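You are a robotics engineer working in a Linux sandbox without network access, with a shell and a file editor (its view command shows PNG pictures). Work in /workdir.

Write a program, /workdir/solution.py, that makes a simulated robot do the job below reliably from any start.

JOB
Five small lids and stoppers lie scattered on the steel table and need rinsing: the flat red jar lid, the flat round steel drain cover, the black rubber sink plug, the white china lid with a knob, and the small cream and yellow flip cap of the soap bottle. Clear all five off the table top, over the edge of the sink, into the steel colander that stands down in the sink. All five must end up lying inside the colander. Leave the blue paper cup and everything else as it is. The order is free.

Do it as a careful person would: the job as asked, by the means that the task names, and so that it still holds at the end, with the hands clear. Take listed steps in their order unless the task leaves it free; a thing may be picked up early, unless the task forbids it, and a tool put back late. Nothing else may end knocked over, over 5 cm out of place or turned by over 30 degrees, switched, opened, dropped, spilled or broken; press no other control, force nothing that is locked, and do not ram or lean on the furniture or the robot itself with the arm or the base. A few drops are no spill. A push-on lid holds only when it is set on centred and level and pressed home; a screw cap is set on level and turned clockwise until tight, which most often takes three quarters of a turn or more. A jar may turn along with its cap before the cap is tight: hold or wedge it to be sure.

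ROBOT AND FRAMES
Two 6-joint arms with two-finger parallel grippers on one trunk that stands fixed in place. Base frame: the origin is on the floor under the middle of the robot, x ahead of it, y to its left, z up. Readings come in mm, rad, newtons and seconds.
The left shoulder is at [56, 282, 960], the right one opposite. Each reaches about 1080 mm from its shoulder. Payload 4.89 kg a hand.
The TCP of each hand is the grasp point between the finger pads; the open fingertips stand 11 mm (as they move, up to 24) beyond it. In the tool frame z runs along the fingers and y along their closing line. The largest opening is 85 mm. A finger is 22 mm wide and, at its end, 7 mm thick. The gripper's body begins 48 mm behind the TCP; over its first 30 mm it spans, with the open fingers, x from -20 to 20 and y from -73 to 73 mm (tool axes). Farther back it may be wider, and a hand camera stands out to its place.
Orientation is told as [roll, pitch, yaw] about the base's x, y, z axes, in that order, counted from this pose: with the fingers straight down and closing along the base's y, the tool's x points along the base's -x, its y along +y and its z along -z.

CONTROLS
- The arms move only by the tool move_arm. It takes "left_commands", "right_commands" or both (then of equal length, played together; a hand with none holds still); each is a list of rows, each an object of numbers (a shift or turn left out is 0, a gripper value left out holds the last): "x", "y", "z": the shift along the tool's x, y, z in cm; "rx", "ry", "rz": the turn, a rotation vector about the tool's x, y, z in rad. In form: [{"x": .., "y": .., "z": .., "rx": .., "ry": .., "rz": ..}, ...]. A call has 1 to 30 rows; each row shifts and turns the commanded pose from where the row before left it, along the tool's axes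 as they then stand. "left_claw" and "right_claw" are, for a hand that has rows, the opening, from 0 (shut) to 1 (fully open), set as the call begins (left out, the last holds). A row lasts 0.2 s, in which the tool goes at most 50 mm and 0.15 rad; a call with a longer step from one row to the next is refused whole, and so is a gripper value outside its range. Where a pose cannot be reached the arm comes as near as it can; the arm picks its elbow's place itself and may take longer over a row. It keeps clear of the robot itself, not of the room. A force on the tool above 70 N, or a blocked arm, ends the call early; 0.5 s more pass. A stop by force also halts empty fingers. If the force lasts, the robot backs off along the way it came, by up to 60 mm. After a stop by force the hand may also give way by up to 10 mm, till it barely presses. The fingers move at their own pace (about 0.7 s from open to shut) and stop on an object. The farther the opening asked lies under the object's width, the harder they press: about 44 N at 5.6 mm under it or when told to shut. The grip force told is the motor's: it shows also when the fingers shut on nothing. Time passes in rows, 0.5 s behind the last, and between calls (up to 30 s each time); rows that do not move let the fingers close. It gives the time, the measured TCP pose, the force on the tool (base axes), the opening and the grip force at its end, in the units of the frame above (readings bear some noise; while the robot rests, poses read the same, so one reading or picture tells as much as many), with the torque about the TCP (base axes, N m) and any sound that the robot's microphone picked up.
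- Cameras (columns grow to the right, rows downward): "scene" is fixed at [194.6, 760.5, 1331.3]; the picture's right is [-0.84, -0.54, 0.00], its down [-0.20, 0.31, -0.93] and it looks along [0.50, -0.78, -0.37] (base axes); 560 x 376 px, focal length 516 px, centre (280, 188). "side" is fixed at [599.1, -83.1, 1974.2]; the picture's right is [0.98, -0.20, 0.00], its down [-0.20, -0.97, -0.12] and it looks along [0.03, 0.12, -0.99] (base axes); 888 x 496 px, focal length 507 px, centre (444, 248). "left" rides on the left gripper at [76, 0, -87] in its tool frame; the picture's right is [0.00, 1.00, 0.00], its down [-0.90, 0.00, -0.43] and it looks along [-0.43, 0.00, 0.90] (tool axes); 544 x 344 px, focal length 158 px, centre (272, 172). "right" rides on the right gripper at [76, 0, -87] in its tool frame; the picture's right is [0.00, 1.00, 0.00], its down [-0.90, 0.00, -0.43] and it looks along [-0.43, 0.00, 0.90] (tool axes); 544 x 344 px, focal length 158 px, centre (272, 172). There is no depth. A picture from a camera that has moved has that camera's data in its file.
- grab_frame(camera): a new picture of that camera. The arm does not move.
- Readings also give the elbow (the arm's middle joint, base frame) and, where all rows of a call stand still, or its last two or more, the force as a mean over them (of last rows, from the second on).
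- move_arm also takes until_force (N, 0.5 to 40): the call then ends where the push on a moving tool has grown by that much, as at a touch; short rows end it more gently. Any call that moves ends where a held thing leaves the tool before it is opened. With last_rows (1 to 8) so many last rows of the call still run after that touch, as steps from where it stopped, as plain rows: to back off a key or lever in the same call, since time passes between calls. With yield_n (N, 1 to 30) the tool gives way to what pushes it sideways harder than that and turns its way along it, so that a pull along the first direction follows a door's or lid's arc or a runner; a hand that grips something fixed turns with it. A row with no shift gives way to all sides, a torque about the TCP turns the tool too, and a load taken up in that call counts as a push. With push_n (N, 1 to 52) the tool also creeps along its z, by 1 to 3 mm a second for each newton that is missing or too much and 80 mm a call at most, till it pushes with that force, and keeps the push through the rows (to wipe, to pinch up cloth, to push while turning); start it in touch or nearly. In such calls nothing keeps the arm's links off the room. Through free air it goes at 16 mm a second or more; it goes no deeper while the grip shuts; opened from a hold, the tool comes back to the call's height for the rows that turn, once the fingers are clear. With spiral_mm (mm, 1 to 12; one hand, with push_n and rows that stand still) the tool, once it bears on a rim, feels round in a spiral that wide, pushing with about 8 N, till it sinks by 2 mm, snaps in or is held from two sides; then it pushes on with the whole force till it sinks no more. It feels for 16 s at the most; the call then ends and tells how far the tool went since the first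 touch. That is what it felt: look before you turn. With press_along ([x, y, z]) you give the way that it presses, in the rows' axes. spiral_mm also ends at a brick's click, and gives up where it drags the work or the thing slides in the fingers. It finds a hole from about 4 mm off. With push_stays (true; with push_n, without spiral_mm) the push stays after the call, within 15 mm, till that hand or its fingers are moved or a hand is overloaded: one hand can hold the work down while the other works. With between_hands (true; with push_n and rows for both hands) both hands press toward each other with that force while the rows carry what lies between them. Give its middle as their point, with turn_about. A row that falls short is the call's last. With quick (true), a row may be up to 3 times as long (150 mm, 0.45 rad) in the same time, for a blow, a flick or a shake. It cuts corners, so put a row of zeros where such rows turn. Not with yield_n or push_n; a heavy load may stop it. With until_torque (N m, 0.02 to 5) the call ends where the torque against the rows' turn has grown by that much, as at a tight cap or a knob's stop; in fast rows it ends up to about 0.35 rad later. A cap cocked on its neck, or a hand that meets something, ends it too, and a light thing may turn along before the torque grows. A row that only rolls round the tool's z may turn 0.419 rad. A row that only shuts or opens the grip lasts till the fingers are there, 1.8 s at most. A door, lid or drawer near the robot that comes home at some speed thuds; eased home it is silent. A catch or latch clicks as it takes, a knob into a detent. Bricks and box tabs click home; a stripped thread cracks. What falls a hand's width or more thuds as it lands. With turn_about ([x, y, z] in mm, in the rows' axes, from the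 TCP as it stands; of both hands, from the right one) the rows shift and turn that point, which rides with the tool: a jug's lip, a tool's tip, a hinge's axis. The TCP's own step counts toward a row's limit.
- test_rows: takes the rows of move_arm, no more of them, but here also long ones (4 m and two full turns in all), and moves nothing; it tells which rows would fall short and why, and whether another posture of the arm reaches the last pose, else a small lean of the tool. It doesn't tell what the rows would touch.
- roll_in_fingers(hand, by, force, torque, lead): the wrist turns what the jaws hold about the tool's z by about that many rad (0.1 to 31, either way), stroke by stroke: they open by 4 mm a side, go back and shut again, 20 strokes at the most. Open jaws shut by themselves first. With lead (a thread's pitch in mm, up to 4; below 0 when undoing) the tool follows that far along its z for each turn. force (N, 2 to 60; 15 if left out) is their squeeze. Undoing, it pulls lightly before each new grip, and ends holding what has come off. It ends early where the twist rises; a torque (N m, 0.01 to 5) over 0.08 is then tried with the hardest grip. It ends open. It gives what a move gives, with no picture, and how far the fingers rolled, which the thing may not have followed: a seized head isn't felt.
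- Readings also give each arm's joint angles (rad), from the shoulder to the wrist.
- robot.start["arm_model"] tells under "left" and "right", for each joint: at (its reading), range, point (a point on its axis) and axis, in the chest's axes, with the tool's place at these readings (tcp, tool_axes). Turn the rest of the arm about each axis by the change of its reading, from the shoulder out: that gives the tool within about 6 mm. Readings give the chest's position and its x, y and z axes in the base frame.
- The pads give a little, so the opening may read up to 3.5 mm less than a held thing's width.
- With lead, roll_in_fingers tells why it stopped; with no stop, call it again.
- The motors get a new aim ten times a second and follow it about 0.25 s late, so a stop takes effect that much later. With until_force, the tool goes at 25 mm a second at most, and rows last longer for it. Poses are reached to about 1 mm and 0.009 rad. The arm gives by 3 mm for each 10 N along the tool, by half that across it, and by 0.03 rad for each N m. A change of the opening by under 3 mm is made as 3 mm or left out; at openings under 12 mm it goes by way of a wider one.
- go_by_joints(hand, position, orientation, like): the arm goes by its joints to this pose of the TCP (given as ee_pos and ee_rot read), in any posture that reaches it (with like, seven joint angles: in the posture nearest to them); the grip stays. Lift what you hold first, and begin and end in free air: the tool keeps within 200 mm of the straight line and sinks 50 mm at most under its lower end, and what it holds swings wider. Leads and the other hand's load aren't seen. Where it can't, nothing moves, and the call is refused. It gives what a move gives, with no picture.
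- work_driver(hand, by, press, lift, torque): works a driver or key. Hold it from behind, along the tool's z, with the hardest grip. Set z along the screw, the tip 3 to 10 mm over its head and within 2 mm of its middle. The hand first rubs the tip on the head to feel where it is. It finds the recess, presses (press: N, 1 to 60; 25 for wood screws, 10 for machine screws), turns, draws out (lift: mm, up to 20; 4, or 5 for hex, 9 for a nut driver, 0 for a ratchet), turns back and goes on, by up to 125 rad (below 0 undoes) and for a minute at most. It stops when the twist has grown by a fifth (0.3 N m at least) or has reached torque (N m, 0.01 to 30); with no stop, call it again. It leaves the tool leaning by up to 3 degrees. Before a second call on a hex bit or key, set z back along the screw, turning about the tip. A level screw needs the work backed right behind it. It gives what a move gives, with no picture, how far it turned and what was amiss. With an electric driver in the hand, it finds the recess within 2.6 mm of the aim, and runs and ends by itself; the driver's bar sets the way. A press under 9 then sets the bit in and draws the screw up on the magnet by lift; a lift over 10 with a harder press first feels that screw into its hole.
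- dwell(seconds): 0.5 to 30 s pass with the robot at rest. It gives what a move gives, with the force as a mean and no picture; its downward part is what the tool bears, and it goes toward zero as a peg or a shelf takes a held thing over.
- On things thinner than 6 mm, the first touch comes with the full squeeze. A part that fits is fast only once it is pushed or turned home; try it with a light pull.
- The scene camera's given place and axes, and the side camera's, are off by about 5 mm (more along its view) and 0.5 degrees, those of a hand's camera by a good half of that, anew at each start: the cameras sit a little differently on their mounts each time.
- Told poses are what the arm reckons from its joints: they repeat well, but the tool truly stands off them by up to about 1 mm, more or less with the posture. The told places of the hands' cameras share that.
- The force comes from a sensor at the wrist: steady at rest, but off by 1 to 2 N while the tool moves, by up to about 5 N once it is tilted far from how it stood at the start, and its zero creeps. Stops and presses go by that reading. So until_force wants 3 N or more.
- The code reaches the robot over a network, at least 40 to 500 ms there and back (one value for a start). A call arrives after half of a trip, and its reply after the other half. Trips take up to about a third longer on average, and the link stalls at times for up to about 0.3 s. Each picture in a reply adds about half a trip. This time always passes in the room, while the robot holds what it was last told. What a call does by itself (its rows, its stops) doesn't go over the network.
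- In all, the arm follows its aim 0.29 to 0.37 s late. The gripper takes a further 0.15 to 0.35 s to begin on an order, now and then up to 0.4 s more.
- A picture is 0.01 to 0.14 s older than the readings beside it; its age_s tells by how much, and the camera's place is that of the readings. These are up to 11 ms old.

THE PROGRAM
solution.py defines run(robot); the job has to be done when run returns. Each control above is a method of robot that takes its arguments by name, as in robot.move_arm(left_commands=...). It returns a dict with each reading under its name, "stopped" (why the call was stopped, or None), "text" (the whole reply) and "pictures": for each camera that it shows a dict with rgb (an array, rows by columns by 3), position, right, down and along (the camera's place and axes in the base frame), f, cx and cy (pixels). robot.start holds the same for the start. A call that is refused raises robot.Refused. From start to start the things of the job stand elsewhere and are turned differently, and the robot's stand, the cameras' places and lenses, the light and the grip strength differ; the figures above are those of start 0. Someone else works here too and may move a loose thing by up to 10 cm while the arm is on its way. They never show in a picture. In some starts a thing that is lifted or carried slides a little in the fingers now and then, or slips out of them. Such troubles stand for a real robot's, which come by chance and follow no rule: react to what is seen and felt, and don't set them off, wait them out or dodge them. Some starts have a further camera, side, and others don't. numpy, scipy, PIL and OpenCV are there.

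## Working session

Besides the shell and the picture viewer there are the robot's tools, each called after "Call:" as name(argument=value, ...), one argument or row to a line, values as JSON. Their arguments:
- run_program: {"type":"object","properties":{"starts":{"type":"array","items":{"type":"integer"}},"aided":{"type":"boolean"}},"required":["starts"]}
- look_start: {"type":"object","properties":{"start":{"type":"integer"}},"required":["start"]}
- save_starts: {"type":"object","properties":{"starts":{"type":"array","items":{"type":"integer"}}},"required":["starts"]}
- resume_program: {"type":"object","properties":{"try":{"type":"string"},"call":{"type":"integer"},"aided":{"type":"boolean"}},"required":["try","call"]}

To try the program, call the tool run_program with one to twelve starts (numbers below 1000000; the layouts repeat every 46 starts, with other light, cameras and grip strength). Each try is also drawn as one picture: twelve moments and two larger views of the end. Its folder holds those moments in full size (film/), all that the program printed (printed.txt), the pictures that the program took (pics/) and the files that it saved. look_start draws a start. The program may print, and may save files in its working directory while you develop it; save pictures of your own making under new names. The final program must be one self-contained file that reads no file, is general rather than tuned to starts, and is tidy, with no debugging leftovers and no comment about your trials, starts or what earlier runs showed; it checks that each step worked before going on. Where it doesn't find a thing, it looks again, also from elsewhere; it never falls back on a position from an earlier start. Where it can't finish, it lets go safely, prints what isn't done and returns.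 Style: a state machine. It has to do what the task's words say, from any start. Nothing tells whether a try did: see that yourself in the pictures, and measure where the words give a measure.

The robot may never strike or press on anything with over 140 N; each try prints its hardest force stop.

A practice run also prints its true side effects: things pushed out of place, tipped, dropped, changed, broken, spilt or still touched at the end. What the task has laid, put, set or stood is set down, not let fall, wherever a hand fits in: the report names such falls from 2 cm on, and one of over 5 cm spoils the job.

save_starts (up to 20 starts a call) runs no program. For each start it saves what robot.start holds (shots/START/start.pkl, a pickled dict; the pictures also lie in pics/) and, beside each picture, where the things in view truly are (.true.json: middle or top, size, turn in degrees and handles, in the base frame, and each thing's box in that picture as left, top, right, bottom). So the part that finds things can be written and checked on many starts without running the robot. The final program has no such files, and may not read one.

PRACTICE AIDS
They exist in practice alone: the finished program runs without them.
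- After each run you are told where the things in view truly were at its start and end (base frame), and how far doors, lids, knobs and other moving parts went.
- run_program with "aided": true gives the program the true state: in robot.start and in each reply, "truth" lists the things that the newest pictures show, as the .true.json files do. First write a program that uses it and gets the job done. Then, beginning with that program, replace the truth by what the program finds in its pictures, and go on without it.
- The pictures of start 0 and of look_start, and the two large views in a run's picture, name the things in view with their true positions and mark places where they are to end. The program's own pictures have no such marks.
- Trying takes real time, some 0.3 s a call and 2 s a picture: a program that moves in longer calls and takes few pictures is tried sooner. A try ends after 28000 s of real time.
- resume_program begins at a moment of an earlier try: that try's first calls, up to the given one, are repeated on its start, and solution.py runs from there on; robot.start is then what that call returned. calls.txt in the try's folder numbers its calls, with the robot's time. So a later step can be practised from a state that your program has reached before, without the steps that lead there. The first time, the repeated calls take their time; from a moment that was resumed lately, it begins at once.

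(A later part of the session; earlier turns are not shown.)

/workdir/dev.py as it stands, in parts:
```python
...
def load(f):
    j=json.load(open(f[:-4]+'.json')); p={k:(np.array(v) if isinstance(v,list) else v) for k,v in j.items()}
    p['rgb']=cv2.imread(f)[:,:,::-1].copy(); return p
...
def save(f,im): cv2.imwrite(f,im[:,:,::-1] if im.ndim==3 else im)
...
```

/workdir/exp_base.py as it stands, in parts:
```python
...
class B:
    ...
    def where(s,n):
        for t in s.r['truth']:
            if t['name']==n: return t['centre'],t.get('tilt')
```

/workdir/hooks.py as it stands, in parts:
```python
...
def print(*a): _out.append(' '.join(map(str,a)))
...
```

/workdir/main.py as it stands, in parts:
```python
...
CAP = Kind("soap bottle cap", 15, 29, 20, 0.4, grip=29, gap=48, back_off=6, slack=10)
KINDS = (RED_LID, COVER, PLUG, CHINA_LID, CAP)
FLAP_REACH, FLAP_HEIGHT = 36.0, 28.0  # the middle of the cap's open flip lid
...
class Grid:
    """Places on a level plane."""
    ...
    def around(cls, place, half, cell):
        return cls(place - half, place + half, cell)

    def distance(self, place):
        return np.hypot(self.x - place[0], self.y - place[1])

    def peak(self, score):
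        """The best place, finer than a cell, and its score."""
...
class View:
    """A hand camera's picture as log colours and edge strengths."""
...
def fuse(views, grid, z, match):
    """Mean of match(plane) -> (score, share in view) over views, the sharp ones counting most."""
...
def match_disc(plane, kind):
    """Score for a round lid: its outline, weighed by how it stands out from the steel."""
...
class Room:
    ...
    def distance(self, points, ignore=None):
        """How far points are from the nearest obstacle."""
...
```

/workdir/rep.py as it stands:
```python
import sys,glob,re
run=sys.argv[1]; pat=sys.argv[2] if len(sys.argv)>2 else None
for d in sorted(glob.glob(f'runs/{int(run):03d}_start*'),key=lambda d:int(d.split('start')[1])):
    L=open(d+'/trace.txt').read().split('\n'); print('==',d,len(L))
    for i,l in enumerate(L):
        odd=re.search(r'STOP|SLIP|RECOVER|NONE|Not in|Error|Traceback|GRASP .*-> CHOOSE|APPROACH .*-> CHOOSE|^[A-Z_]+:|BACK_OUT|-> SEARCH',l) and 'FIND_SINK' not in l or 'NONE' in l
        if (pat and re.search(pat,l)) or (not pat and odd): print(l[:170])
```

Call:
run_program(
  starts=[1,5,6,9,13,18,20,22,25,26,29],
  aided=true,
)

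```text
start 1: the program ran to its end; ended at 338 s after 186 calls; force stops 0; side effects: none; picture: runs/012_start1/film.png
truly, at the start (base frame, mm): sink plug middle [804.0, 190.0, 918.0], turned -105.0 degrees; colander middle [837.0, -194.0, 775.0], turned -27.0 degrees; sugar bowl lid middle [569.0, 246.0, 922.0], turned -1.0 degrees; soap bottle cap middle [963.0, 100.0, 918.0], turned -90.0 degrees; red jar lid middle [703.0, 130.0, 907.0], turned -90.0 degrees; steel drain cover middle [1005.0, 185.0, 907.0], turned 81.0 degrees
truly, at the end (base frame, mm): sink plug middle [821.0, -165.0, 757.0], turned -72.0 degrees; colander middle [837.0, -195.0, 775.0], turned -27.0 degrees; sugar bowl lid middle [817.0, -226.0, 768.0], turned -32.0 degrees; soap bottle cap middle [868.0, -212.0, 761.0], turned -38.0 degrees; red jar lid middle [869.0, -188.0, 738.0], turned -106.0 degrees; steel drain cover middle [822.0, -226.0, 738.0], turned -64.0 degrees
truly, parts that move: tap spout turns from 0 (shut) to 140 (open) degrees: 0 at the start, 0 to 0 on the way, 0 at the end; tap lever turns from 0 (shut) to 42 (open) degrees: 0 at the start, 0 to 0 on the way, 0 at the end; soap bottle flip lid turns from 0 (shut) to 165 (open) degrees: 152 at the start, 152 to 152.1 on the way, 152.1 at the end; tap temperature knob turns from 0 (shut) to 90 (open) degrees: -0 at the start, -0 to -0 on the way, -0 at the end

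start 5: the program ran to its end; ended at 339 s after 181 calls; force stops 0; side effects: none; picture: runs/012_start5/film.png
truly, at the start (base frame, mm): sink plug middle [990.0, 281.0, 918.0], turned 127.0 degrees; colander middle [832.0, -275.0, 775.0], turned -175.0 degrees; sugar bowl lid middle [669.0, 488.0, 922.0], turned -160.0 degrees; soap bottle cap middle [865.0, 100.0, 918.0], turned -90.0 degrees; red jar lid middle [605.0, 130.0, 907.0], turned -90.0 degrees; steel drain cover middle [653.0, 49.0, 907.0], turned 105.0 degrees; paper cup middle [805.0, 430.0, 947.0], turned -90.0 degrees; soap bottle flip lid middle [865.0, 64.0, 927.0], turned to 152.0 degrees (shut 0.0, open 165.0)
truly, at the end (base frame, mm): sink plug middle [839.0, -244.0, 756.0], turned 130.0 degrees; colander middle [832.0, -275.0, 775.0], turned -175.0 degrees; sugar bowl lid middle [803.0, -284.0, 764.0], turned 108.0 degrees; soap bottle cap middle [865.0, -270.0, 766.0], turned 7.0 degrees; red jar lid middle [861.0, -290.0, 738.0], turned -97.0 degrees; steel drain cover middle [816.0, -265.0, 738.0], turned 124.0 degrees; dish soap bottle middle [696.0, -484.0, 1029.0], turned 88.0 degrees; paper cup middle [805.0, 430.0, 947.0], turned -90.0 degrees
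truly, parts that move: soap bottle flip lid turns from 0 (shut) to 165 (open) degrees: 152 at the start, 152 to 152.2 on the way, 152.2 at the end; tap spout turns from 0 (shut) to 140 (open) degrees: 0 at the start, 0 to 0 on the way, 0 at the end; tap lever turns from 0 (shut) to 42 (open) degrees: 0 at the start, 0 to 0 on the way, 0 at the end; tap temperature knob turns from 0 (shut) to 90 (open) degrees: -0 at the start, -0 to -0 on the way, -0 at the end

start 6: the program ran to its end; ended at 273 s after 147 calls; force stops 0; side effects: none; picture: runs/012_start6/film.png
truly, at the start (base frame, mm): sink plug middle [874.0, 186.0, 918.0], turned -165.0 degrees; colander middle [740.0, -378.0, 775.0], turned 31.0 degrees; sugar bowl lid middle [611.0, 220.0, 922.0], turned -139.0 degrees; soap bottle cap middle [804.0, 0.0, 918.0], turned -90.0 degrees; red jar lid middle [544.0, 30.0, 907.0], turned -90.0 degrees; steel drain cover middle [587.0, -82.0, 907.0], turned 5.0 degrees; paper cup middle [744.0, 330.0, 947.0], turned -90.0 degrees; tap spout middle [932.0, -364.0, 1200.0], turned to 0.0 degrees (shut 0.0, open 140.0); dish soap bottle middle [594.0, -592.0, 1029.0], turned -86.0 degrees; soap bottle flip lid middle [804.0, -36.0, 927.0], turned to 152.0 degrees (shut 0.0, open 165.0); tap lever middle [947.0, -355.0, 1003.0], turned to 0.0 degrees (shut 0.0, open 42.0); tap temperature knob middle [958.0, -403.0, 1003.0], turned to -0.0 degrees (shut 0.0, open 90.0)
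truly, at the end (base frame, mm): sink plug middle [719.0, -352.0, 756.0], turned 99.0 degrees; colander middle [742.0, -375.0, 775.0], turned 32.0 degrees; sugar bowl lid middle [775.0, -367.0, 768.0], turned -166.0 degrees; soap bottle cap middle [752.0, -408.0, 768.0], turned -105.0 degrees; red jar lid middle [771.0, -360.0, 738.0], turned -79.0 degrees; steel drain cover middle [728.0, -406.0, 738.0], turned -119.0 degrees; dish soap bottle middle [594.0, -592.0, 1029.0], turned -86.0 degrees; paper cup middle [744.0, 330.0, 947.0], turned -90.0 degrees; can opener head middle [395.0, 893.0, 917.0], slid to -0.0 (shut 0.0, open 100.0)
truly, parts that move: tap spout turns from 0 (shut) to 140 (open) degrees: 0 at the start, 0 to 0 on the way, 0 at the end; soap bottle flip lid turns from 0 (shut) to 165 (open) degrees: 152 at the start, 152 to 152.1 on the way, 152 at the end; tap lever turns from 0 (shut) to 42 (open) degrees: 0 at the start, 0 to 0 on the way, 0 at the end; tap temperature knob turns from 0 (shut) to 90 (open) degrees: -0 at the start, -0 to -0 on the way, -0 at the end; can opener head slides from 0 (shut) to 100 (open) mm: -0 at the start, -0 to -0 on the way, -0 at the end

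start 9: the program ran to its end; ended at 284 s after 136 calls; force stops 0; side effects: none; picture: runs/012_start9/film.png
truly, at the start (base frame, mm): sink plug middle [963.0, 292.0, 918.0], turned 126.0 degrees; colander middle [769.0, -269.0, 775.0], turned -152.0 degrees; sugar bowl lid middle [620.0, 226.0, 922.0], turned -106.0 degrees; soap bottle cap middle [851.0, 100.0, 918.0], turned -90.0 degrees; red jar lid middle [591.0, 130.0, 907.0], turned -90.0 degrees; steel drain cover middle [549.0, -12.0, 907.0], turned -34.0 degrees; dish soap bottle middle [642.0, -492.0, 1029.0], turned -55.0 degrees; soap bottle flip lid middle [851.0, 64.0, 927.0], turned to 152.0 degrees (shut 0.0, open 165.0); paper cup middle [791.0, 430.0, 947.0], turned -90.0 degrees
truly, at the end (base frame, mm): sink plug middle [801.0, -250.0, 756.0], turned 77.0 degrees; colander middle [772.0, -266.0, 775.0], turned -151.0 degrees; sugar bowl lid middle [737.0, -263.0, 765.0], turned -128.0 degrees; soap bottle cap middle [786.0, -316.0, 750.0], turned 157.0 degrees; red jar lid middle [794.0, -241.0, 738.0], turned -83.0 degrees; steel drain cover middle [741.0, -255.0, 738.0], turned 95.0 degrees; dish soap bottle middle [642.0, -492.0, 1029.0], turned -55.0 degrees; paper cup middle [791.0, 430.0, 947.0], turned -90.0 degrees
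truly, parts that move: soap bottle flip lid turns from 0 (shut) to 165 (open) degrees: 152 at the start, 152 to 152.1 on the way, 152.1 at the end; tap spout turns from 0 (shut) to 140 (open) degrees: 0 at the start, 0 to 0 on the way, 0 at the end; tap lever turns from 0 (shut) to 42 (open) degrees: 0 at the start, 0 to 0 on the way, 0 at the end; tap temperature knob turns from 0 (shut) to 90 (open) degrees: -0 at the start, -0 to -0 on the way, -0 at the end

start 13: the program ran to its end; ended at 306 s after 166 calls; force stops 0; side effects: none; picture: runs/012_start13/film.png
truly, at the start (base frame, mm): sink plug middle [772.0, 125.0, 918.0], turned 77.0 degrees; colander middle [880.0, -317.0, 775.0], turned 161.0 degrees; sugar bowl lid middle [671.0, 171.0, 922.0], turned -93.0 degrees; soap bottle cap middle [859.0, 50.0, 918.0], turned -90.0 degrees; red jar lid middle [599.0, 80.0, 907.0], turned -90.0 degrees; steel drain cover middle [922.0, 152.0, 907.0], turned 169.0 degrees; dish soap bottle middle [599.0, -335.0, 1029.0], turned 123.0 degrees; paper cup middle [799.0, 380.0, 947.0], turned -90.0 degrees
truly, at the end (base frame, mm): sink plug middle [849.0, -332.0, 755.0], turned 51.0 degrees; colander middle [880.0, -318.0, 775.0], turned 161.0 degrees; sugar bowl lid middle [910.0, -333.0, 764.0], turned -138.0 degrees; soap bottle cap middle [860.0, -268.0, 756.0], turned -146.0 degrees; red jar lid middle [905.0, -339.0, 738.0], turned 179.0 degrees; steel drain cover middle [879.0, -284.0, 738.0], turned -164.0 degrees; dish soap bottle middle [599.0, -335.0, 1029.0], turned 123.0 degrees; can opener crank middle [403.0, 943.0, 1017.0], turned to 0.0 degrees (shut 0.0, open 360.0); paper cup middle [799.0, 380.0,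 947.0], turned -90.0 degrees
truly, parts that move: can opener crank turns from 0 (shut) to 360 (open) degrees: 0 at the start, 0 to 0 on the way, 0 at the end; soap bottle flip lid turns from 0 (shut) to 165 (open) degrees: 152 at the start, 152 to 152.1 on the way, 152.1 at the end; tap spout turns from 0 (shut) to 140 (open) degrees: 0 at the start, 0 to 0 on the way, 0 at the end; tap lever turns from 0 (shut) to 42 (open) degrees: 0 at the start, 0 to 0 on the way, 0 at the end; tap temperature knob turns from 0 (shut) to 90 (open) degrees: -0 at the start, -0 to -0 on the way, -0 at the end

start 18: the program ran to its end; ended at 348 s after 156 calls; force stops 0; side effects: none; picture: runs/012_start18/film.png
truly, at the start (base frame, mm): sink plug middle [630.0, 234.0, 918.0], turned 19.0 degrees; colander middle [778.0, -315.0, 775.0], turned 12.0 degrees; sugar bowl lid middle [519.0, 393.0, 922.0], turned -144.0 degrees; soap bottle cap middle [739.0, 50.0, 918.0], turned -90.0 degrees; red jar lid middle [479.0, 80.0, 907.0], turned -90.0 degrees; steel drain cover middle [477.0, -23.0, 907.0], turned 143.0 degrees; paper cup middle [679.0, 380.0, 947.0], turned -90.0 degrees; dish soap bottle middle [510.0, -482.0, 1029.0], turned -143.0 degrees; soap bottle flip lid middle [739.0, 14.0, 927.0], turned to 152.0 degrees (shut 0.0, open 165.0)
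truly, at the end (base frame, mm): sink plug middle [748.0, -319.0, 755.0], turned 53.0 degrees; colander middle [779.0, -310.0, 775.0], turned 13.0 degrees; sugar bowl lid middle [785.0, -280.0, 764.0], turned 110.0 degrees; soap bottle cap middle [773.0, -346.0, 766.0], turned -90.0 degrees; red jar lid middle [806.0, -318.0, 738.0], turned -113.0 degrees; steel drain cover middle [755.0, -335.0, 738.0], turned -36.0 degrees; dish soap bottle middle [510.0, -482.0, 1029.0], turned -143.0 degrees; paper cup middle [679.0, 380.0, 947.0], turned -90.0 degrees
truly, parts that move: soap bottle flip lid turns from 0 (shut) to 165 (open) degrees: 152 at the start, 152 to 152.1 on the way, 152.1 at the end; tap spout turns from 0 (shut) to 140 (open) degrees: 0 at the start, 0 to 0 on the way, 0 at the end; tap lever turns from 0 (shut) to 42 (open) degrees: 0 at the start, 0 to 0 on the way, 0 at the end; tap temperature knob turns from 0 (shut) to 90 (open) degrees: -0 at the start, -0 to -0 on the way, -0 at the end

start 20: the program ran to its end; ended at 389 s after 177 calls; force stops 0; side effects: none; picture: runs/012_start20/film.png
truly, at the start (base frame, mm): sink plug middle [977.0, 183.0, 918.0], turned -91.0 degrees; colander middle [855.0, -340.0, 775.0], turned 60.0 degrees; sugar bowl lid middle [757.0, 152.0, 922.0], turned 16.0 degrees; soap bottle cap middle [1010.0, 0.0, 918.0], turned -90.0 degrees; red jar lid middle [750.0, 30.0, 907.0], turned -90.0 degrees; steel drain cover middle [886.0, 197.0, 907.0], turned -145.0 degrees
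truly, at the end (base frame, mm): sink plug middle [817.0, -344.0, 756.0], turned -131.0 degrees; colander middle [854.0, -338.0, 775.0], turned 60.0 degrees; sugar bowl lid middle [876.0, -360.0, 762.0], turned -66.0 degrees; soap bottle cap middle [1010.0, 0.0, 918.0], turned -90.0 degrees; red jar lid middle [863.0, -307.0, 738.0], turned -35.0 degrees; steel drain cover middle [875.0, -359.0, 738.0], turned 121.0 degrees; can opener head middle [495.0, 893.0, 917.0], slid to -0.0 (shut 0.0, open 100.0)
truly, parts that move: can opener head slides from 0 (shut) to 100 (open) mm: -0 at the start, -0 to -0 on the way, -0 at the end; soap bottle flip lid turns from 0 (shut) to 165 (open) degrees: 152 at the start, 152 to 152 on the way, 152 at the end; tap spout turns from 0 (shut) to 140 (open) degrees: 0 at the start, 0 to 0 on the way, 0 at the end; tap lever turns from 0 (shut) to 42 (open) degrees: 0 at the start, 0 to 0 on the way, 0 at the end; tap temperature knob turns from 0 (shut) to 90 (open) degrees: -0 at the start, -0 to -0 on the way, -0 at the end

start 22: the program ran to its end; ended at 241 s after 120 calls; force stops 0; side effects: none; picture: runs/012_start22/film.png
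truly, at the start (base frame, mm): sink plug middle [633.0, 224.0, 918.0], turned -50.0 degrees; colander middle [755.0, -253.0, 775.0], turned -7.0 degrees; sugar bowl lid middle [524.0, 379.0, 922.0], turned -72.0 degrees; soap bottle cap middle [772.0, 50.0, 918.0], turned -90.0 degrees; red jar lid middle [512.0, 80.0, 907.0], turned -90.0 degrees; steel drain cover middle [781.0, -34.0, 907.0], turned 1.0 degrees; paper cup middle [712.0, 380.0, 947.0], turned -90.0 degrees; soap bottle flip lid middle [772.0, 14.0, 927.0], turned to 152.0 degrees (shut 0.0, open 165.0); tap spout middle [932.0, -314.0, 1200.0], turned to 0.0 degrees (shut 0.0, open 140.0); dish soap bottle middle [714.0, -547.0, 1029.0], turned -54.0 degrees
truly, at the end (base frame, mm): sink plug middle [723.0, -251.0, 752.0], turned -81.0 degrees; colander middle [753.0, -252.0, 775.0], turned -9.0 degrees; sugar bowl lid middle [784.0, -247.0, 762.0], turned -123.0 degrees; soap bottle cap middle [745.0, -278.0, 768.0], turned -111.0 degrees; red jar lid middle [783.0, -246.0, 738.0], turned -125.0 degrees; steel drain cover middle [739.0, -213.0, 753.0], turned 72.0 degrees; paper cup middle [712.0, 380.0, 947.0], turned -90.0 degrees; dish soap bottle middle [714.0, -547.0, 1029.0], turned -54.0 degrees
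truly, parts that move: soap bottle flip lid turns from 0 (shut) to 165 (open) degrees: 152 at the start, 152 to 152.1 on the way, 152.1 at the end; tap spout turns from 0 (shut) to 140 (open) degrees: 0 at the start, 0 to 0 on the way, 0 at the end; tap lever turns from 0 (shut) to 42 (open) degrees: 0 at the start, 0 to 0 on the way, 0 at the end; tap temperature knob turns from 0 (shut) to 90 (open) degrees: -0 at the start, -0 to -0 on the way, -0 at the end

start 25: the program ran to its end; ended at 376 s after 171 calls; force stops 0; side effects: none; picture: runs/012_start25/film.png
truly, at the start (base frame, mm): sink plug middle [759.0, 212.0, 918.0], turned -158.0 degrees; colander middle [820.0, -266.0, 775.0], turned 47.0 degrees; sugar bowl lid middle [609.0, 418.0, 922.0], turned 96.0 degrees; soap bottle cap middle [845.0, 50.0, 918.0], turned -90.0 degrees; red jar lid middle [585.0, 80.0, 907.0], turned -90.0 degrees; steel drain cover middle [921.0, 90.0, 907.0], turned 86.0 degrees; dish soap bottle middle [548.0, -415.0, 1029.0], turned 170.0 degrees; paper cup middle [785.0, 380.0, 947.0], turned -90.0 degrees
truly, at the end (base frame, mm): sink plug middle [811.0, -237.0, 749.0], turned -95.0 degrees; colander middle [820.0, -264.0, 775.0], turned 47.0 degrees; sugar bowl lid middle [778.0, -271.0, 774.0], turned 152.0 degrees; soap bottle cap middle [822.0, -301.0, 767.0], turned -161.0 degrees; red jar lid middle [842.0, -287.0, 738.0], turned -111.0 degrees; steel drain cover middle [806.0, -296.0, 743.0], turned -161.0 degrees; dish soap bottle middle [548.0, -415.0, 1029.0], turned 170.0 degrees; paper cup middle [785.0, 380.0, 947.0], turned -90.0 degrees; can opener crank middle [353.0, 943.0, 1017.0], turned to 0.0 degrees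 (shut 0.0, open 360.0)
truly, parts that move: can opener crank turns from 0 (shut) to 360 (open) degrees: 0 at the start, 0 to 0 on the way, 0 at the end; tap spout turns from 0 (shut) to 140 (open) degrees: 0 at the start, 0 to 0 on the way, 0 at the end; soap bottle flip lid turns from 0 (shut) to 165 (open) degrees: 152 at the start, 152 to 152.1 on the way, 152.1 at the end; tap lever turns from 0 (shut) to 42 (open) degrees: 0 at the start, 0 to 0 on the way, 0 at the end; tap temperature knob turns from 0 (shut) to 90 (open) degrees: -0 at the start, -0 to -0 on the way, -0 at the end

start 26: the program ran to its end; ended at 325 s after 155 calls; force stops 0; side effects: none; picture: runs/012_start26/film.png
truly, at the start (base frame, mm): sink plug middle [942.0, 320.0, 918.0], turned 60.0 degrees; colander middle [801.0, -280.0, 775.0], turned -102.0 degrees; sugar bowl lid middle [668.0, 381.0, 922.0], turned 74.0 degrees; soap bottle cap middle [856.0, 100.0, 918.0], turned -90.0 degrees; red jar lid middle [596.0, 130.0, 907.0], turned -90.0 degrees; steel drain cover middle [885.0, 23.0, 907.0], turned 97.0 degrees; paper cup middle [796.0, 430.0, 947.0], turned -90.0 degrees
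truly, at the end (base frame, mm): sink plug middle [767.0, -269.0, 755.0], turned -22.0 degrees; colander middle [801.0, -280.0, 775.0], turned -101.0 degrees; sugar bowl lid middle [827.0, -257.0, 764.0], turned 33.0 degrees; soap bottle cap middle [811.0, -322.0, 749.0], turned 172.0 degrees; red jar lid middle [833.0, -273.0, 738.0], turned -87.0 degrees; steel drain cover middle [836.0, -310.0, 757.0], turned 42.0 degrees; dish soap bottle middle [684.0, -506.0, 1029.0], turned 97.0 degrees; paper cup middle [796.0, 430.0, 947.0], turned -90.0 degrees
truly, parts that move: tap spout turns from 0 (shut) to 140 (open) degrees: 0 at the start, 0 to 0 on the way, 0 at the end; soap bottle flip lid turns from 0 (shut) to 165 (open) degrees: 152 at the start, 152 to 152.1 on the way, 152.1 at the end; tap lever turns from 0 (shut) to 42 (open) degrees: 0 at the start, 0 to 0 on the way, 0 at the end; tap temperature knob turns from 0 (shut) to 90 (open) degrees: -0 at the start, -0 to -0 on the way, -0 at the end

start 29: the program ran to its end; ended at 332 s after 190 calls; force stops 0; side effects: none; picture: runs/012_start29/film.png
truly, at the start (base frame, mm): sink plug middle [941.0, 141.0, 918.0], turned -150.0 degrees; colander middle [908.0, -316.0, 775.0], turned 99.0 degrees; sugar bowl lid middle [698.0, 412.0, 922.0], turned -97.0 degrees; soap bottle cap middle [858.0, 50.0, 918.0], turned -90.0 degrees; red jar lid middle [598.0, 80.0, 907.0], turned -90.0 degrees; steel drain cover middle [727.0, -8.0, 907.0], turned 24.0 degrees; dish soap bottle middle [591.0, -414.0, 1029.0], turned 81.0 degrees; paper cup middle [798.0, 380.0, 947.0], turned -90.0 degrees; soap bottle flip lid middle [858.0, 14.0, 927.0], turned to 152.0 degrees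 (shut 0.0, open 165.0); tap spout middle [1032.0, -314.0, 1200.0], turned to 0.0 degrees (shut 0.0, open 140.0)
truly, at the end (base frame, mm): sink plug middle [882.0, -361.0, 762.0], turned 61.0 degrees; colander middle [903.0, -330.0, 775.0], turned 93.0 degrees; sugar bowl lid middle [933.0, -340.0, 767.0], turned 138.0 degrees; soap bottle cap middle [837.0, -352.0, 768.0], turned 42.0 degrees; red jar lid middle [894.0, -358.0, 738.0], turned -166.0 degrees; steel drain cover middle [885.0, -349.0, 745.0], turned 0.0 degrees; dish soap bottle middle [591.0, -414.0, 1029.0], turned 81.0 degrees; can opener crank middle [403.0, 943.0, 1017.0], turned to 0.0 degrees (shut 0.0, open 360.0); paper cup middle [798.0, 380.0, 947.0], turned -90.0 degrees
truly, parts that move: soap bottle flip lid turns from 0 (shut) to 165 (open) degrees: 152 at the start, 152 to 152.1 on the way, 152.1 at the end; tap spout turns from 0 (shut) to 140 (open) degrees: 0 at the start, 0 to 0 on the way, 0 at the end; can opener crank turns from 0 (shut) to 360 (open) degrees: 0 at the start, 0 to 0 on the way, 0 at the end; tap lever turns from 0 (shut) to 42 (open) degrees: 0 at the start, 0 to 0 on the way, 0 at the end; tap temperature knob turns from 0 (shut) to 90 (open) degrees: -0 at the start, -0 to -0 on the way, -0 at the end
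```

```bash
cd /workdir && python3 rep.py 12; tail -25 runs/012_start20/trace.txt
```

```text
== runs/012_start1 55
 44  91s APPROACH     [1044   98]e[-5  3] -> CHOOSE
105 196s VERIFY       rubber sink plug in [ 822 -163]e[0 2] out - z 757.0 tilt 15 -> RECOVER
107 218s RECOVER      rubber sink plug in [ 822 -163]e[0 2] out - z 757.0 tilt 15 -> CHOOSE
142 266s APPROACH     [976  39]e[ 13 -61] -> CHOOSE
146 268s APPROACH     [963 104]e[0 4] -> CHOOSE
148 269s APPROACH     [977  40]e[ 14 -60] -> CHOOSE
150 271s APPROACH     [963 104]e[0 4] -> CHOOSE
== runs/012_start5 50
   STOP 53 stopped in row 20 (right hand): the held thing left the tool; the commanded pose is now the measured one
 52  95s CARRY        col [ 835 -274]e[3 1] floor [ 803.91 -259.52  763.85    2.68   -0.25   -0.17] -> RECOVER
 54 112s RECOVER      steel drain cover in [ 805 -258]e[-12   7] out - z 738.0 tilt 180 -> CHOOSE
 97 180s VERIFY       rubber sink plug in [ 842 -240]e[3 3] out - z 756.0 tilt 2 -> RECOVER
 99 196s RECOVER      rubber sink plug in [ 842 -240]e[3 3] out - z 756.0 tilt 2 -> CHOOSE
== runs/012_start6 41
 93 178s VERIFY       rubber sink plug in [ 718 -351]e[0 1] out - z 757.0 tilt 12 -> RECOVER
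 95 191s RECOVER      rubber sink plug in [ 721 -352]e[3 0] out - z 757.0 tilt 12 -> CHOOSE
== runs/012_start9 42
 43  84s APPROACH     [613  16]e[-7 -2] -> CHOOSE
== runs/012_start13 41
108 205s VERIFY       rubber sink plug in [ 845 -334]e[-4 -2] out - z 755.0 tilt 10 -> RECOVER
110 221s RECOVER      rubber sink plug in [ 845 -334]e[-4 -2] out - z 755.0 tilt 10 -> CHOOSE
== runs/012_start18 43
 84 195s VERIFY       rubber sink plug in [ 747 -327]e[-1 -2] out - z 756.0 tilt 0 -> RECOVER
 86 217s RECOVER      rubber sink plug in [ 747 -327]e[-1 -2] out - z 756.0 tilt 0 -> CHOOSE
   STOP 107 stopped in row 5 (right hand): the held thing left the tool; the commanded pose is now the measured one
101 242s GRASP        w 0.0 true [516.0, 386.0, 922.0] tilt 0 -> RECOVER
108 249s RECOVER      china lid in - out [517 382]e[ 1 -4] z 922.0 tilt 0 -> CHOOSE
== runs/012_start20 66
 59 115s APPROACH     [648 -23]e[6 1] -> CHOOSE
 62 118s APPROACH     [635 -30]e[5 1] -> CHOOSE
139 276s APPROACH     [1025  -62]e[ 15 -62] -> CHOOSE
143 285s APPROACH     [1012   -3]e[ 2 -3] -> CHOOSE
146 295s APPROACH     [1026  -61]e[ 16 -61] -> CHOOSE
149 304s APPROACH     [1012   -3]e[ 2 -3] -> CHOOSE
152 315s APPROACH     [1026  -62]e[ 16 -62] -> CHOOSE
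155 325s APPROACH     [1012   -3]e[ 2 -3] -> CHOOSE
158 335s APPROACH     [1026  -62]e[ 16 -62] -> CHOOSE
161 345s APPROACH     [1013   -3]e[ 3 -3] -> CHOOSE
164 355s APPROACH     [1025  -60]e[ 15 -60] -> CHOOSE
167 365s APPROACH     [1012   -3]e[ 2 -3] -> CHOOSE
170 374s APPROACH     [1026  -62]e[ 16 -62] -> CHOOSE
173 385s APPROACH     [1012   -3]e[ 2 -3] -> CHOOSE
Not in the colander: soap bottle cap.
== runs/012_start22 36
== runs/012_start25 51
   STOP 128 stopped in row 1 (right hand): the held thing left the tool; the commanded pose is now the measured one
126 283s CARRY        col [ 824 -265]e[4 0] floor [ 786.38 -264.    795.16    2.59    0.03   -0.51] -> RECOVER
129 290s RECOVER      china lid in - out [687 -47]e[ 1 -3] z 922.0 tilt 0 -> CHOOSE
== runs/012_start26 44
== runs/012_start29 50
102 188s APPROACH     [576 384]e[-169  -71] -> CHOOSE
108 201s APPROACH     NONE -> CHOOSE
135 237s CHOOSE       w 85.0 true [842.0, -362.0, 767.0] tilt 119 -> SEARCH
143 285s APPROACH     [1012   -3]e[ 2 -3] -> CHOOSE
146 285s CHOOSE       soap bottle cap left pitch 0.67 yaw -0.79 -> APPROACH
146 295s APPROACH     [1026  -61]e[ 16 -61] -> CHOOSE
149 295s CHOOSE       soap bottle cap right pitch 0.67 yaw -0.17 -> APPROACH
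149 304s APPROACH     [1012   -3]e[ 2 -3] -> CHOOSE
152 304s CHOOSE       soap bottle cap left pitch 0.67 yaw -0.79 -> APPROACH
152 315s APPROACH     [1026  -62]e[ 16 -62] -> CHOOSE
155 315s CHOOSE       soap bottle cap right pitch 0.67 yaw -0.18 -> APPROACH
155 325s APPROACH     [1012   -3]e[ 2 -3] -> CHOOSE
158 325s CHOOSE       soap bottle cap left pitch 0.67 yaw -0.79 -> APPROACH
158 335s APPROACH     [1026  -62]e[ 16 -62] -> CHOOSE
161 335s CHOOSE       soap bottle cap right pitch 0.67 yaw -0.18 -> APPROACH
161 345s APPROACH     [1013   -3]e[ 3 -3] -> CHOOSE
164 345s CHOOSE       soap bottle cap left pitch 0.67 yaw -0.79 -> APPROACH
164 355s APPROACH     [1025  -60]e[ 15 -60] -> CHOOSE
167 355s CHOOSE       soap bottle cap right pitch 0.67 yaw -0.17 -> APPROACH
167 365s APPROACH     [1012   -3]e[ 2 -3] -> CHOOSE
170 365s CHOOSE       soap bottle cap left pitch 0.67 yaw -0.79 -> APPROACH
170 374s APPROACH     [1026  -62]e[ 16 -62] -> CHOOSE
173 374s CHOOSE       soap bottle cap right pitch 0.67 yaw -0.18 -> APPROACH
173 385s APPROACH     [1012   -3]e[ 2 -3] -> CHOOSE
176 385s CHOOSE       w 85.2 true [1010.0, 0.0, 918.0] tilt 0 -> FINISH
Not in the colander: soap bottle cap.
176 389s FINISH       w 85.2 true [1010.0, 0.0, 918.0] tilt 0 -> DONE
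cpu 27
```

```bash
cd /workdir && cat runs/012_start29/trace.txt; python3 rep.py 12 'SET_DOWN  ' | cut -c1-90
```

```text
  0  15s FIND_SINK    sink [ 843. -291.] col [ 912 -321]e[ 4 -5] bottle [ 592 -417]e[ 1 -3] -> SEARCH
 13  28s SEARCH       cup [796 377]e[-2 -3] red j[601  80]e[3 0] rubbe[942 141]e[1 0] china[698 409]e[ 0 -3] soap [859  53]e[1 3] steel[727  -2]e[0 6] -> CHOOSE
 24  28s CHOOSE       red jar lid right pitch 0.07 yaw 0.56 -> APPROACH
 24  42s APPROACH     [598  77]e[ 0 -3] -> GRASP
 27  51s GRASP        w 53.0 true [597.0, 77.0, 941.0] tilt 1 -> CARRY
 33  59s CARRY        col [ 908 -320]e[ 0 -4] floor [ 891.36 -393.51  854.25   -0.5     0.13    0.25] -> SET_DOWN
 38  68s SET_DOWN     red jar lid high 6.8 tilt 0 -> VERIFY
 42  70s VERIFY       red jar lid in [ 899 -348]e[-2 -3] out - z 738.0 tilt 0 -> CHOOSE
 44  70s CHOOSE       steel drain cover right pitch 0.22 yaw 0.39 -> APPROACH
 44  76s APPROACH     [726 -10]e[-1 -2] -> GRASP
 48  85s GRASP        w 48.8 true [722.0, -11.0, 939.0] tilt 1 -> CARRY
 54  95s CARRY        col [ 908 -320]e[ 0 -3] floor [ 894.83 -395.95  852.38   -0.43    0.1     0.19] -> SET_DOWN
 59 103s SET_DOWN     steel drain cover high 6.9 tilt 0 -> VERIFY
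 63 105s VERIFY       steel drain cover in [ 899 -346]e[-2 -4] out - z 745.0 tilt 0 -> CHOOSE
 65 105s CHOOSE       rubber sink plug left pitch 0.22 yaw -0.16 -> APPROACH
 65 115s APPROACH     [940 142]e[-1  1] -> GRASP
 70 126s GRASP        w 24.6 true [931.0, 143.0, 961.0] tilt 0 -> BRING_NEARER
 76 135s BRING_NEARER w 44.1 true [665.0, 53.0, 918.0] tilt 0 -> CHOOSE
 82 135s CHOOSE       rubber sink plug right pitch -0.00 yaw 0.49 -> APPROACH
 82 142s APPROACH     [666  51]e[ 1 -2] -> GRASP
 85 153s GRASP        w 24.6 true [665.0, 51.0, 961.0] tilt 0 -> CARRY
 91 160s CARRY        col [ 907 -322]e[-1 -1] floor [ 894.88 -372.37  790.37   -1.83    0.07    0.37] -> SET_DOWN
 95 174s SET_DOWN     rubber sink plug high -0.8 tilt 0 -> VERIFY
100 176s VERIFY       rubber sink plug in [ 894 -354]e[-2  1] out - z 762.0 tilt 0 -> CHOOSE
102 176s CHOOSE       china lid left pitch -0.00 yaw 0.19 -> APPROACH
102 188s APPROACH     [576 384]e[-169  -71] -> CHOOSE
108 188s CHOOSE       china lid right pitch 0.30 yaw 0.96 -> APPROACH
108 201s APPROACH     NONE -> CHOOSE
116 201s CHOOSE       soap bottle cap right pitch 0.30 yaw 1.39 -> APPROACH
116 205s APPROACH     [860  45]e[ 2 -5] -> GRASP
118 217s GRASP        w 29.2 true [858.0, 33.0, 971.0] tilt 1 -> CARRY
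124 226s CARRY        col [ 907 -324]e[-1 -2] floor [ 866.35 -399.43  851.18   -1.13    0.06    0.19] -> SET_DOWN
129 235s SET_DOWN     soap bottle cap high -2.4 tilt 119 -> VERIFY
133 237s VERIFY       soap bottle cap in [ 819 -361]e[-23   1] out - z 767.0 tilt 119 -> CHOOSE
135 237s CHOOSE       w 85.0 true [842.0, -362.0, 767.0] tilt 119 -> SEARCH
135 255s SEARCH       cup [794 382]e[-4  2] china[767 477]e[-2 -1] -> CHOOSE
148 255s CHOOSE       china lid left pitch -0.00 yaw -0.63 -> APPROACH
148 263s APPROACH     [768 480]e[-1  2] -> GRASP
152 273s GRASP        w 19.5 true [769.0, 479.0, 969.0] tilt 1 -> BRING_NEARER
158 285s BRING_NEARER w 38.2 true [665.0, 54.0, 922.0] tilt 0 -> CHOOSE
166 285s CHOOSE       china lid right pitch -0.00 yaw 0.49 -> APPROACH
166 292s APPROACH     [666  51]e[ 1 -3] -> GRASP
169 302s GRASP        w 19.5 true [666.0, 52.0, 967.0] tilt 1 -> CARRY
175 311s CARRY        col [ 903 -331]e[ 0 -1] floor [ 933.65 -358.55  797.48   -1.26    0.2     0.47] -> SET_DOWN
180 323s SET_DOWN     china lid high 14.0 tilt 30 -> VERIFY
185 325s VERIFY       china lid in [ 929 -341]e[-4 -1] out - z 767.0 tilt 30 -> CHOOSE
187 325s CHOOSE       w 84.6 true [933.0, -340.0, 767.0] tilt 30 -> FINISH
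All five lie in the colander.
187 332s FINISH       w 84.6 true [933.0, -340.0, 767.0] tilt 30 -> DONE
cpu 30== runs/012_start1 55
 37  76s SET_DOWN     red jar lid high 1.0 tilt 0 -> VERIFY
 80 157s SET_DOWN     steel drain cover high -1.3 tilt 0 -> VERIFY
100 194s SET_DOWN     rubber sink plug high 0.5 tilt 15 -> VERIFY
135 255s SET_DOWN     china lid high 4.6 tilt 1 -> VERIFY
178 333s SET_DOWN     soap bottle cap high 15.0 tilt 27 -> VERIFY
== runs/012_start5 50
 37  74s SET_DOWN     red jar lid high 1.3 tilt 0 -> VERIFY
 92 179s SET_DOWN     rubber sink plug high 1.3 tilt 2 -> VERIFY
138 267s SET_DOWN     china lid high 13.7 tilt 19 -> VERIFY
173 334s SET_DOWN     soap bottle cap high 26.6 tilt 14 -> VERIFY
== runs/012_start6 41
 36  74s SET_DOWN     red jar lid high -2.5 tilt 0 -> VERIFY
 54 110s SET_DOWN     steel drain cover high 0.0 tilt 0 -> VERIFY
 88 176s SET_DOWN     rubber sink plug high -0.2 tilt 12 -> VERIFY
118 230s SET_DOWN     china lid high 6.2 tilt 15 -> VERIFY
139 268s SET_DOWN     soap bottle cap high 20.9 tilt 14 -> VERIFY
== runs/012_start9 42
 36  79s SET_DOWN     red jar lid high -4.7 tilt 0 -> VERIFY
 56 121s SET_DOWN     steel drain cover high 1.5 tilt 0 -> VERIFY
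 90 198s SET_DOWN     rubber sink plug high -0.5 tilt 0 -> VERIFY
110 239s SET_DOWN     china lid high 1.1 tilt 2 -> VERIFY
128 279s SET_DOWN     soap bottle cap high 22.6 tilt 91 -> VERIFY
== runs/012_start13 41
 42  85s SET_DOWN     red jar lid high -0.3 tilt 0 -> VERIFY
 81 163s SET_DOWN     steel drain cover high -0.0 tilt 0 -> VERIFY
103 203s SET_DOWN     rubber sink plug high 0.9 tilt 10 -> VERIFY
134 256s SET_DOWN     china lid high -2.5 tilt 11 -> VERIFY
156 299s SET_DOWN     soap bottle cap high 28.1 tilt 90 -> VERIFY
== runs/012_start18 43
 38  94s SET_DOWN     red jar lid high 0.0 tilt 0 -> VERIFY
 56 138s SET_DOWN     steel drain cover high 1.8 tilt 0 -> VERIFY
 79 193s SET_DOWN     rubber sink plug high 0.2 tilt 0 -> VERIFY
127 294s SET_DOWN     china lid high 12.9 tilt 16 -> VERIFY
148 342s SET_DOWN     soap bottle cap high 31.4 tilt 8 -> VERIFY
== runs/012_start20 66
 37  78s SET_DOWN     red jar lid high -5.1 tilt 0 -> VERIFY
 75 151s SET_DOWN     steel drain cover high 1.0 tilt 0 -> VERIFY
112 225s SET_DOWN     rubber sink plug high 4.4 tilt 14 -> VERIFY
132 263s SET_DOWN     china lid high 2.2 tilt 6 -> VERIFY
== runs/012_start22 36
 36  78s SET_DOWN     red jar lid high 2.5 tilt 0 -> VERIFY
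 56 118s SET_DOWN     rubber sink plug high -4.5 tilt 5 -> VERIFY
 76 161s SET_DOWN     china lid high -1.2 tilt 4 -> VERIFY
 94 199s SET_DOWN     soap bottle cap high 22.4 tilt 16 -> VERIFY
112 235s SET_DOWN     steel drain cover high 17.9 tilt 37 -> VERIFY
== runs/012_start25 51
 37  89s SET_DOWN     red jar lid high -0.9 tilt 0 -> VERIFY
 74 175s SET_DOWN     steel drain cover high 3.2 tilt 11 -> VERIFY
 94 222s SET_DOWN     rubber sink plug high -2.7 tilt 0 -> VERIFY
145 327s SET_DOWN     china lid high 16.7 tilt 15 -> VERIFY
163 369s SET_DOWN     soap bottle cap high 18.6 tilt 27 -> VERIFY
== runs/012_start26 44
 38  86s SET_DOWN     red jar lid high -0.3 tilt 0 -> VERIFY
 72 160s SET_DOWN     rubber sink plug high 2.3 tilt 11 -> VERIFY
108 236s SET_DOWN     china lid high -1.6 tilt 4 -> VERIFY
127 277s SET_DOWN     soap bottle cap high 17.2 tilt 0 -> VERIFY
147 320s SET_DOWN     steel drain cover high 16.0 tilt 15 -> VERIFY
== runs/012_start29 50
 38  68s SET_DOWN     red jar lid high 6.8 tilt 0 -> VERIFY
 59 103s SET_DOWN     steel drain cover high 6.9 tilt 0 -> VERIFY
 95 174s SET_DOWN     rubber sink plug high -0.8 tilt 0 -> VERIFY
129 235s SET_DOWN     soap bottle cap high -2.4 tilt 119 -> VERIFY
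180 323s SET_DOWN     china lid high 14.0 tilt 30 -> VERIFY
```

View /workdir/runs/012_start29/film.png

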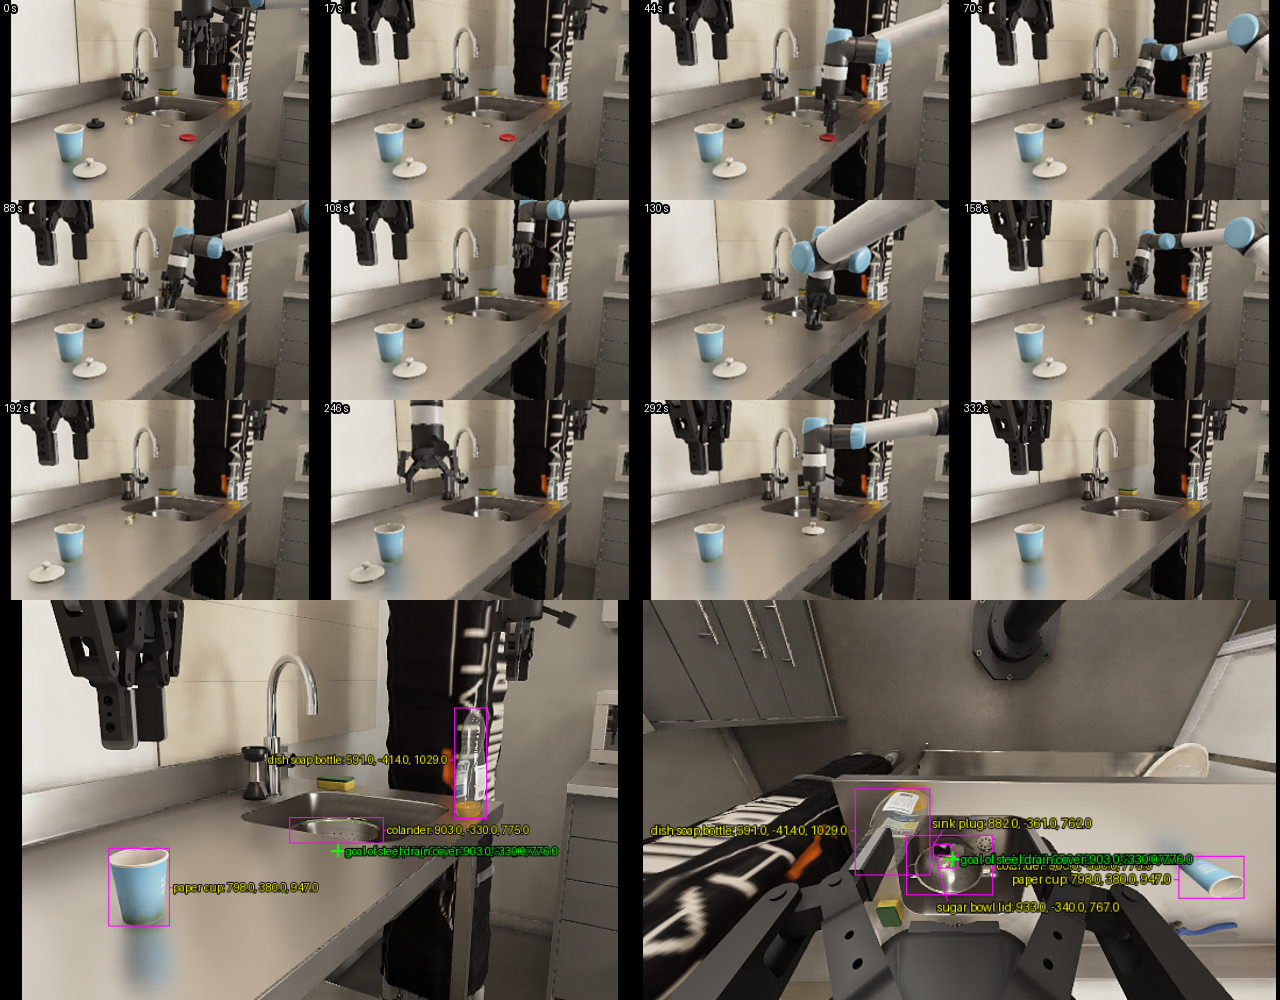

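```bash
cd /workdir && cat dev.py | head -40; cat > v1.py <<'EOF'
import pickle,numpy as np,cv2
from PIL import Image
from main import *
def crop(e,p,h=60,k=4):
    pic=e['pic']; A=np.array([pic[q] for q in('right','down','along')]); l=A@(np.array(p)-pic['position']); u,v=int(pic['cx']+pic['f']*l[0]/l[2]),int(pic['cy']+pic['f']*l[1]/l[2])
    im=np.pad(pic['rgb'],((h,h),(h,h),(0,0)))[max(v,0):max(v,0)+2*h,max(u,0):max(u,0)+2*h]
    return cv2.resize(im,(2*h*k//1,2*h*k//1),interpolation=cv2.INTER_CUBIC)
def sheet(ims,n,name):
    while len(ims)%n: ims.append(np.zeros_like(ims[0]))
    Image.fromarray(np.vstack([np.hstack(ims[i:i+n]) for i in range(0,len(ims),n)])).save(name)
if __name__=='__main__':
    ims=[]
    for s in (1,20):
        L=pickle.load(open(f'runs/012_start{s}/log.pkl','rb'))
        for e in [e for e in L if e['state']=='APPROACH' and e['kind']=='soap bottle cap'][:2]:
            ims.append(crop(e,e['truth']['soap bottle cap']['centre'],75,2))
    for s in (1,5,6,13):
        L=pickle.load(open(f'runs/012_start{s}/log.pkl','rb'))
        for e in [e for e in L if e['state']=='VERIFY' and e['kind']=='rubber sink plug']:
            ims.append(crop(e,e['truth']['sink plug']['centre'],50,3))
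    sheet(ims,4,'tmp.png')
EOF
python3 v1.py
```

```text
import json,pickle,glob,numpy as np,cv2
def load(f):
    j=json.load(open(f[:-4]+'.json')); p={k:(np.array(v) if isinstance(v,list) else v) for k,v in j.items()}
    p['rgb']=cv2.imread(f)[:,:,::-1].copy(); return p
def proj(p,X):
    d=np.asarray(X,float)-p['position']; z=d@p['along']
    return np.stack([p['cx']+p['f']*(d@p['right'])/z,p['cy']+p['f']*(d@p['down'])/z],-1)
def ray(p,u,v): return p['along']+(u-p['cx'])/p['f']*p['right']+(v-p['cy'])/p['f']*p['down']
def rect(p,x0,x1,y0,y1,z,s=1.):
    X,Y=np.meshgrid(np.arange(x0,x1,s),np.arange(y0,y1,s),indexing='ij')
    uv=proj(p,np.stack([X,Y,X*0+z],-1)).astype('f4')-0.5
    return cv2.remap(p['rgb'],uv[...,0],uv[...,1],cv2.INTER_CUBIC)
def vplane(p,o,d,a0,a1,z0,z1,s=1.):
    Z,A=np.meshgrid(np.arange(z1,z0,-s),np.arange(a0,a1,s),indexing='ij')
    uv=proj(p,np.stack([o[0]+A*d[0],o[1]+A*d[1],Z],-1)).astype('f4')-0.5
    im=cv2.remap(p['rgb'],uv[...,0],uv[...,1],cv2.INTER_CUBIC)
    return im
def gridl(im,a0,b0,s,step,sb=1):
    im=im.copy()
    for c in range(im.shape[1]):
        a=a0+c*s
        if abs(a/step-round(a/step))*step<s/2: im[:,c]=im[:,c]*0.6+np.array([0,100,0]); cv2.putText(im,str(int(round(a))),(c,10),0,0.35,(255,0,0))
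    for r in range(im.shape[0]):
        b=b0+sb*r*s
        if abs(b/step-round(b/step))*step<s/2: im[r]=im[r]*0.6+np.array([0,100,0]); cv2.putText(im,str(int(round(b))),(0,r),0,0.35,(255,0,0))
    return im
def save(f,im): cv2.imwrite(f,im[:,:,::-1] if im.ndim==3 else im)
def shot(i): return pickle.load(open(f'shots/{i}/start.pkl','rb'))
def truth(i):
    th={}
    for f in glob.glob(f'shots/{i}/pics/*.true.json'):
        for t in json.load(open(f))['things']: th[t['name']]=t
    return th
def surveys():
    out={}
    for d in sorted(glob.glob('runs/00[456]_start*')):
        i=int(d.split('start')[1]); log=pickle.load(open(d+'/log.pkl','rb')); th={}; pics={}
        for tag,r in log:
            for t in r.get('truth',[]): th[t['name']]=t
            if tag=='start':
```

View /workdir/tmp.png

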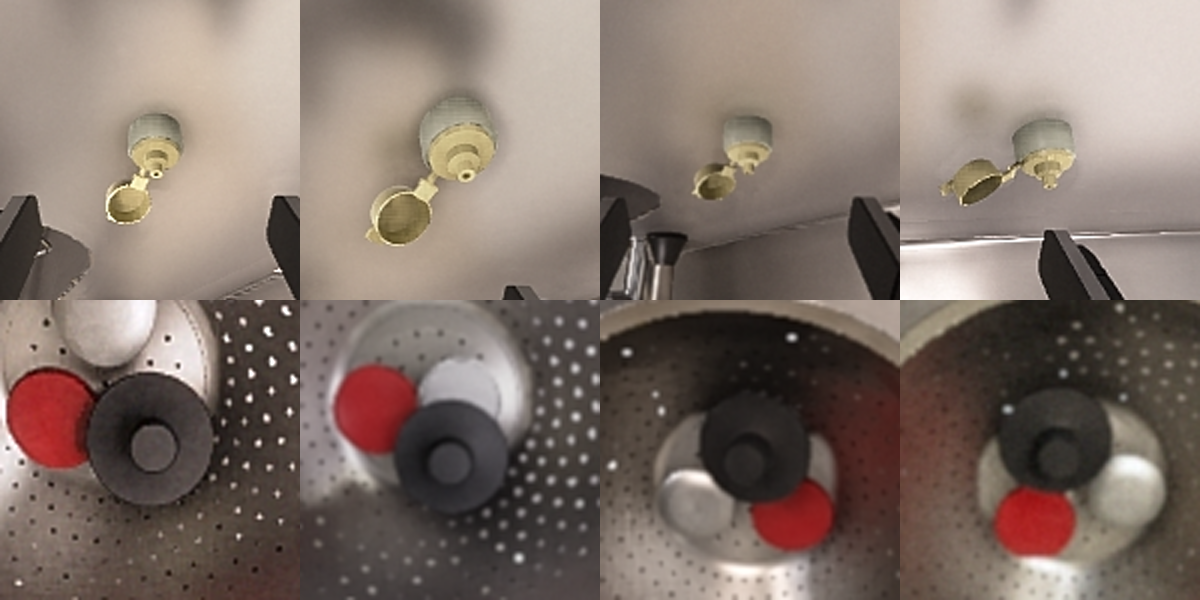

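```bash
cd /workdir && cat > data.py <<'EOF'
import pickle,glob,numpy as np
NAMES={'red jar lid':'red jar lid','steel drain cover':'steel drain cover','rubber sink plug':'sink plug','china lid':'sugar bowl lid','soap bottle cap':'soap bottle cap'}
def logs(first=9):
    for d in sorted(glob.glob('runs/*_start*')):
        if int(d[5:8])<first: continue
        try: L=pickle.load(open(d+'/log.pkl','rb'))
        except Exception: continue
        if L and isinstance(L[0],dict) and L[0].get('truth'): yield d[5:],L
EOF
cat > t_in.py <<'EOF'
from main import *; from data import *; import collections
res=collections.defaultdict(lambda:([],[]))
for d,L in logs(12):
    for e in L:
        if e['state']!='VERIFY': continue
        col=np.array(e['truth']['colander']['centre'][:2]); v=View(e['pic']); g=Grid.around(col,140,1.5)
        for k in KINDS:
            t=e['truth'][NAMES[k.name]]; inside=t['centre'][2]<850
            if inside and k.name!=e['kind']: continue
            sc=fuse([v],g,740.5+(FLAP_HEIGHT if k is CAP else k.outline),match_yellow if k is CAP else lambda p:match_disc(p,k))
            p,s=g.peak(np.where(g.distance(col)<85,sc,-1))
            res[k.name][0 if inside else 1].append('%.2f'%s+('!' if inside and np.linalg.norm(p-t['centre'][:2])>(50 if k is CAP else 15) else ''))
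for k,(a,b) in res.items(): print(k,'\n  present',*sorted(a),'\n  absent',*sorted(b)[-6:])
EOF
python3 t_in.py; python3 - <<'EOF'
from data import *
for d,L in logs(12):
    print(L[-1]['truth']['soap bottle cap'], L[-1]['truth'].get('soap bottle flip lid')); break
EOF
```

```text
red jar lid 
  present 0.80 0.82 0.84 0.85 0.86 0.86 0.87 0.87 0.88 0.88 0.90 
  absent
steel drain cover 
  present 0.31! 0.32 0.32! 0.39 0.43 0.46 0.58 0.62 0.62 0.67 
  absent 0.33 0.33 0.35 0.35 0.41 0.45
rubber sink plug 
  present 0.24 0.36 0.38 0.40 0.41 0.49 0.56 0.59 0.59 0.62 0.70 
  absent 0.02 0.02 0.02 0.05 0.12 0.13
china lid 
  present 0.38 0.41 0.42 0.44 0.57 0.57 0.69 0.72 0.75 0.76 0.76 
  absent 0.35 0.37 0.37 0.37 0.39 0.47
soap bottle cap 
  present 0.43 0.47 0.56 0.66 0.68 0.73 0.74 0.80 0.87 0.88 
  absent 0.11 0.11 0.11 0.13 0.13 0.16
{'name': 'soap bottle cap', 'centre': [868.0, -212.0, 761.0], 'size': [30.0, 30.0, 29.0], 'yaw': -38.0, 'tilt': 27, 'foot_top_z': [742.0, 781.0]} {'name': 'soap bottle flip lid', 'centre': [898.0, -231.0, 770.0], 'handles': [[910.0, -238.0, 772.0]], 'moves': 'turns', 'axis': [0.54, 0.7, -0.46], 'pivot': [883.0, -221.0, 766.0], 'now': 152.1, 'shut_open': [0.0, 165.0]}
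```

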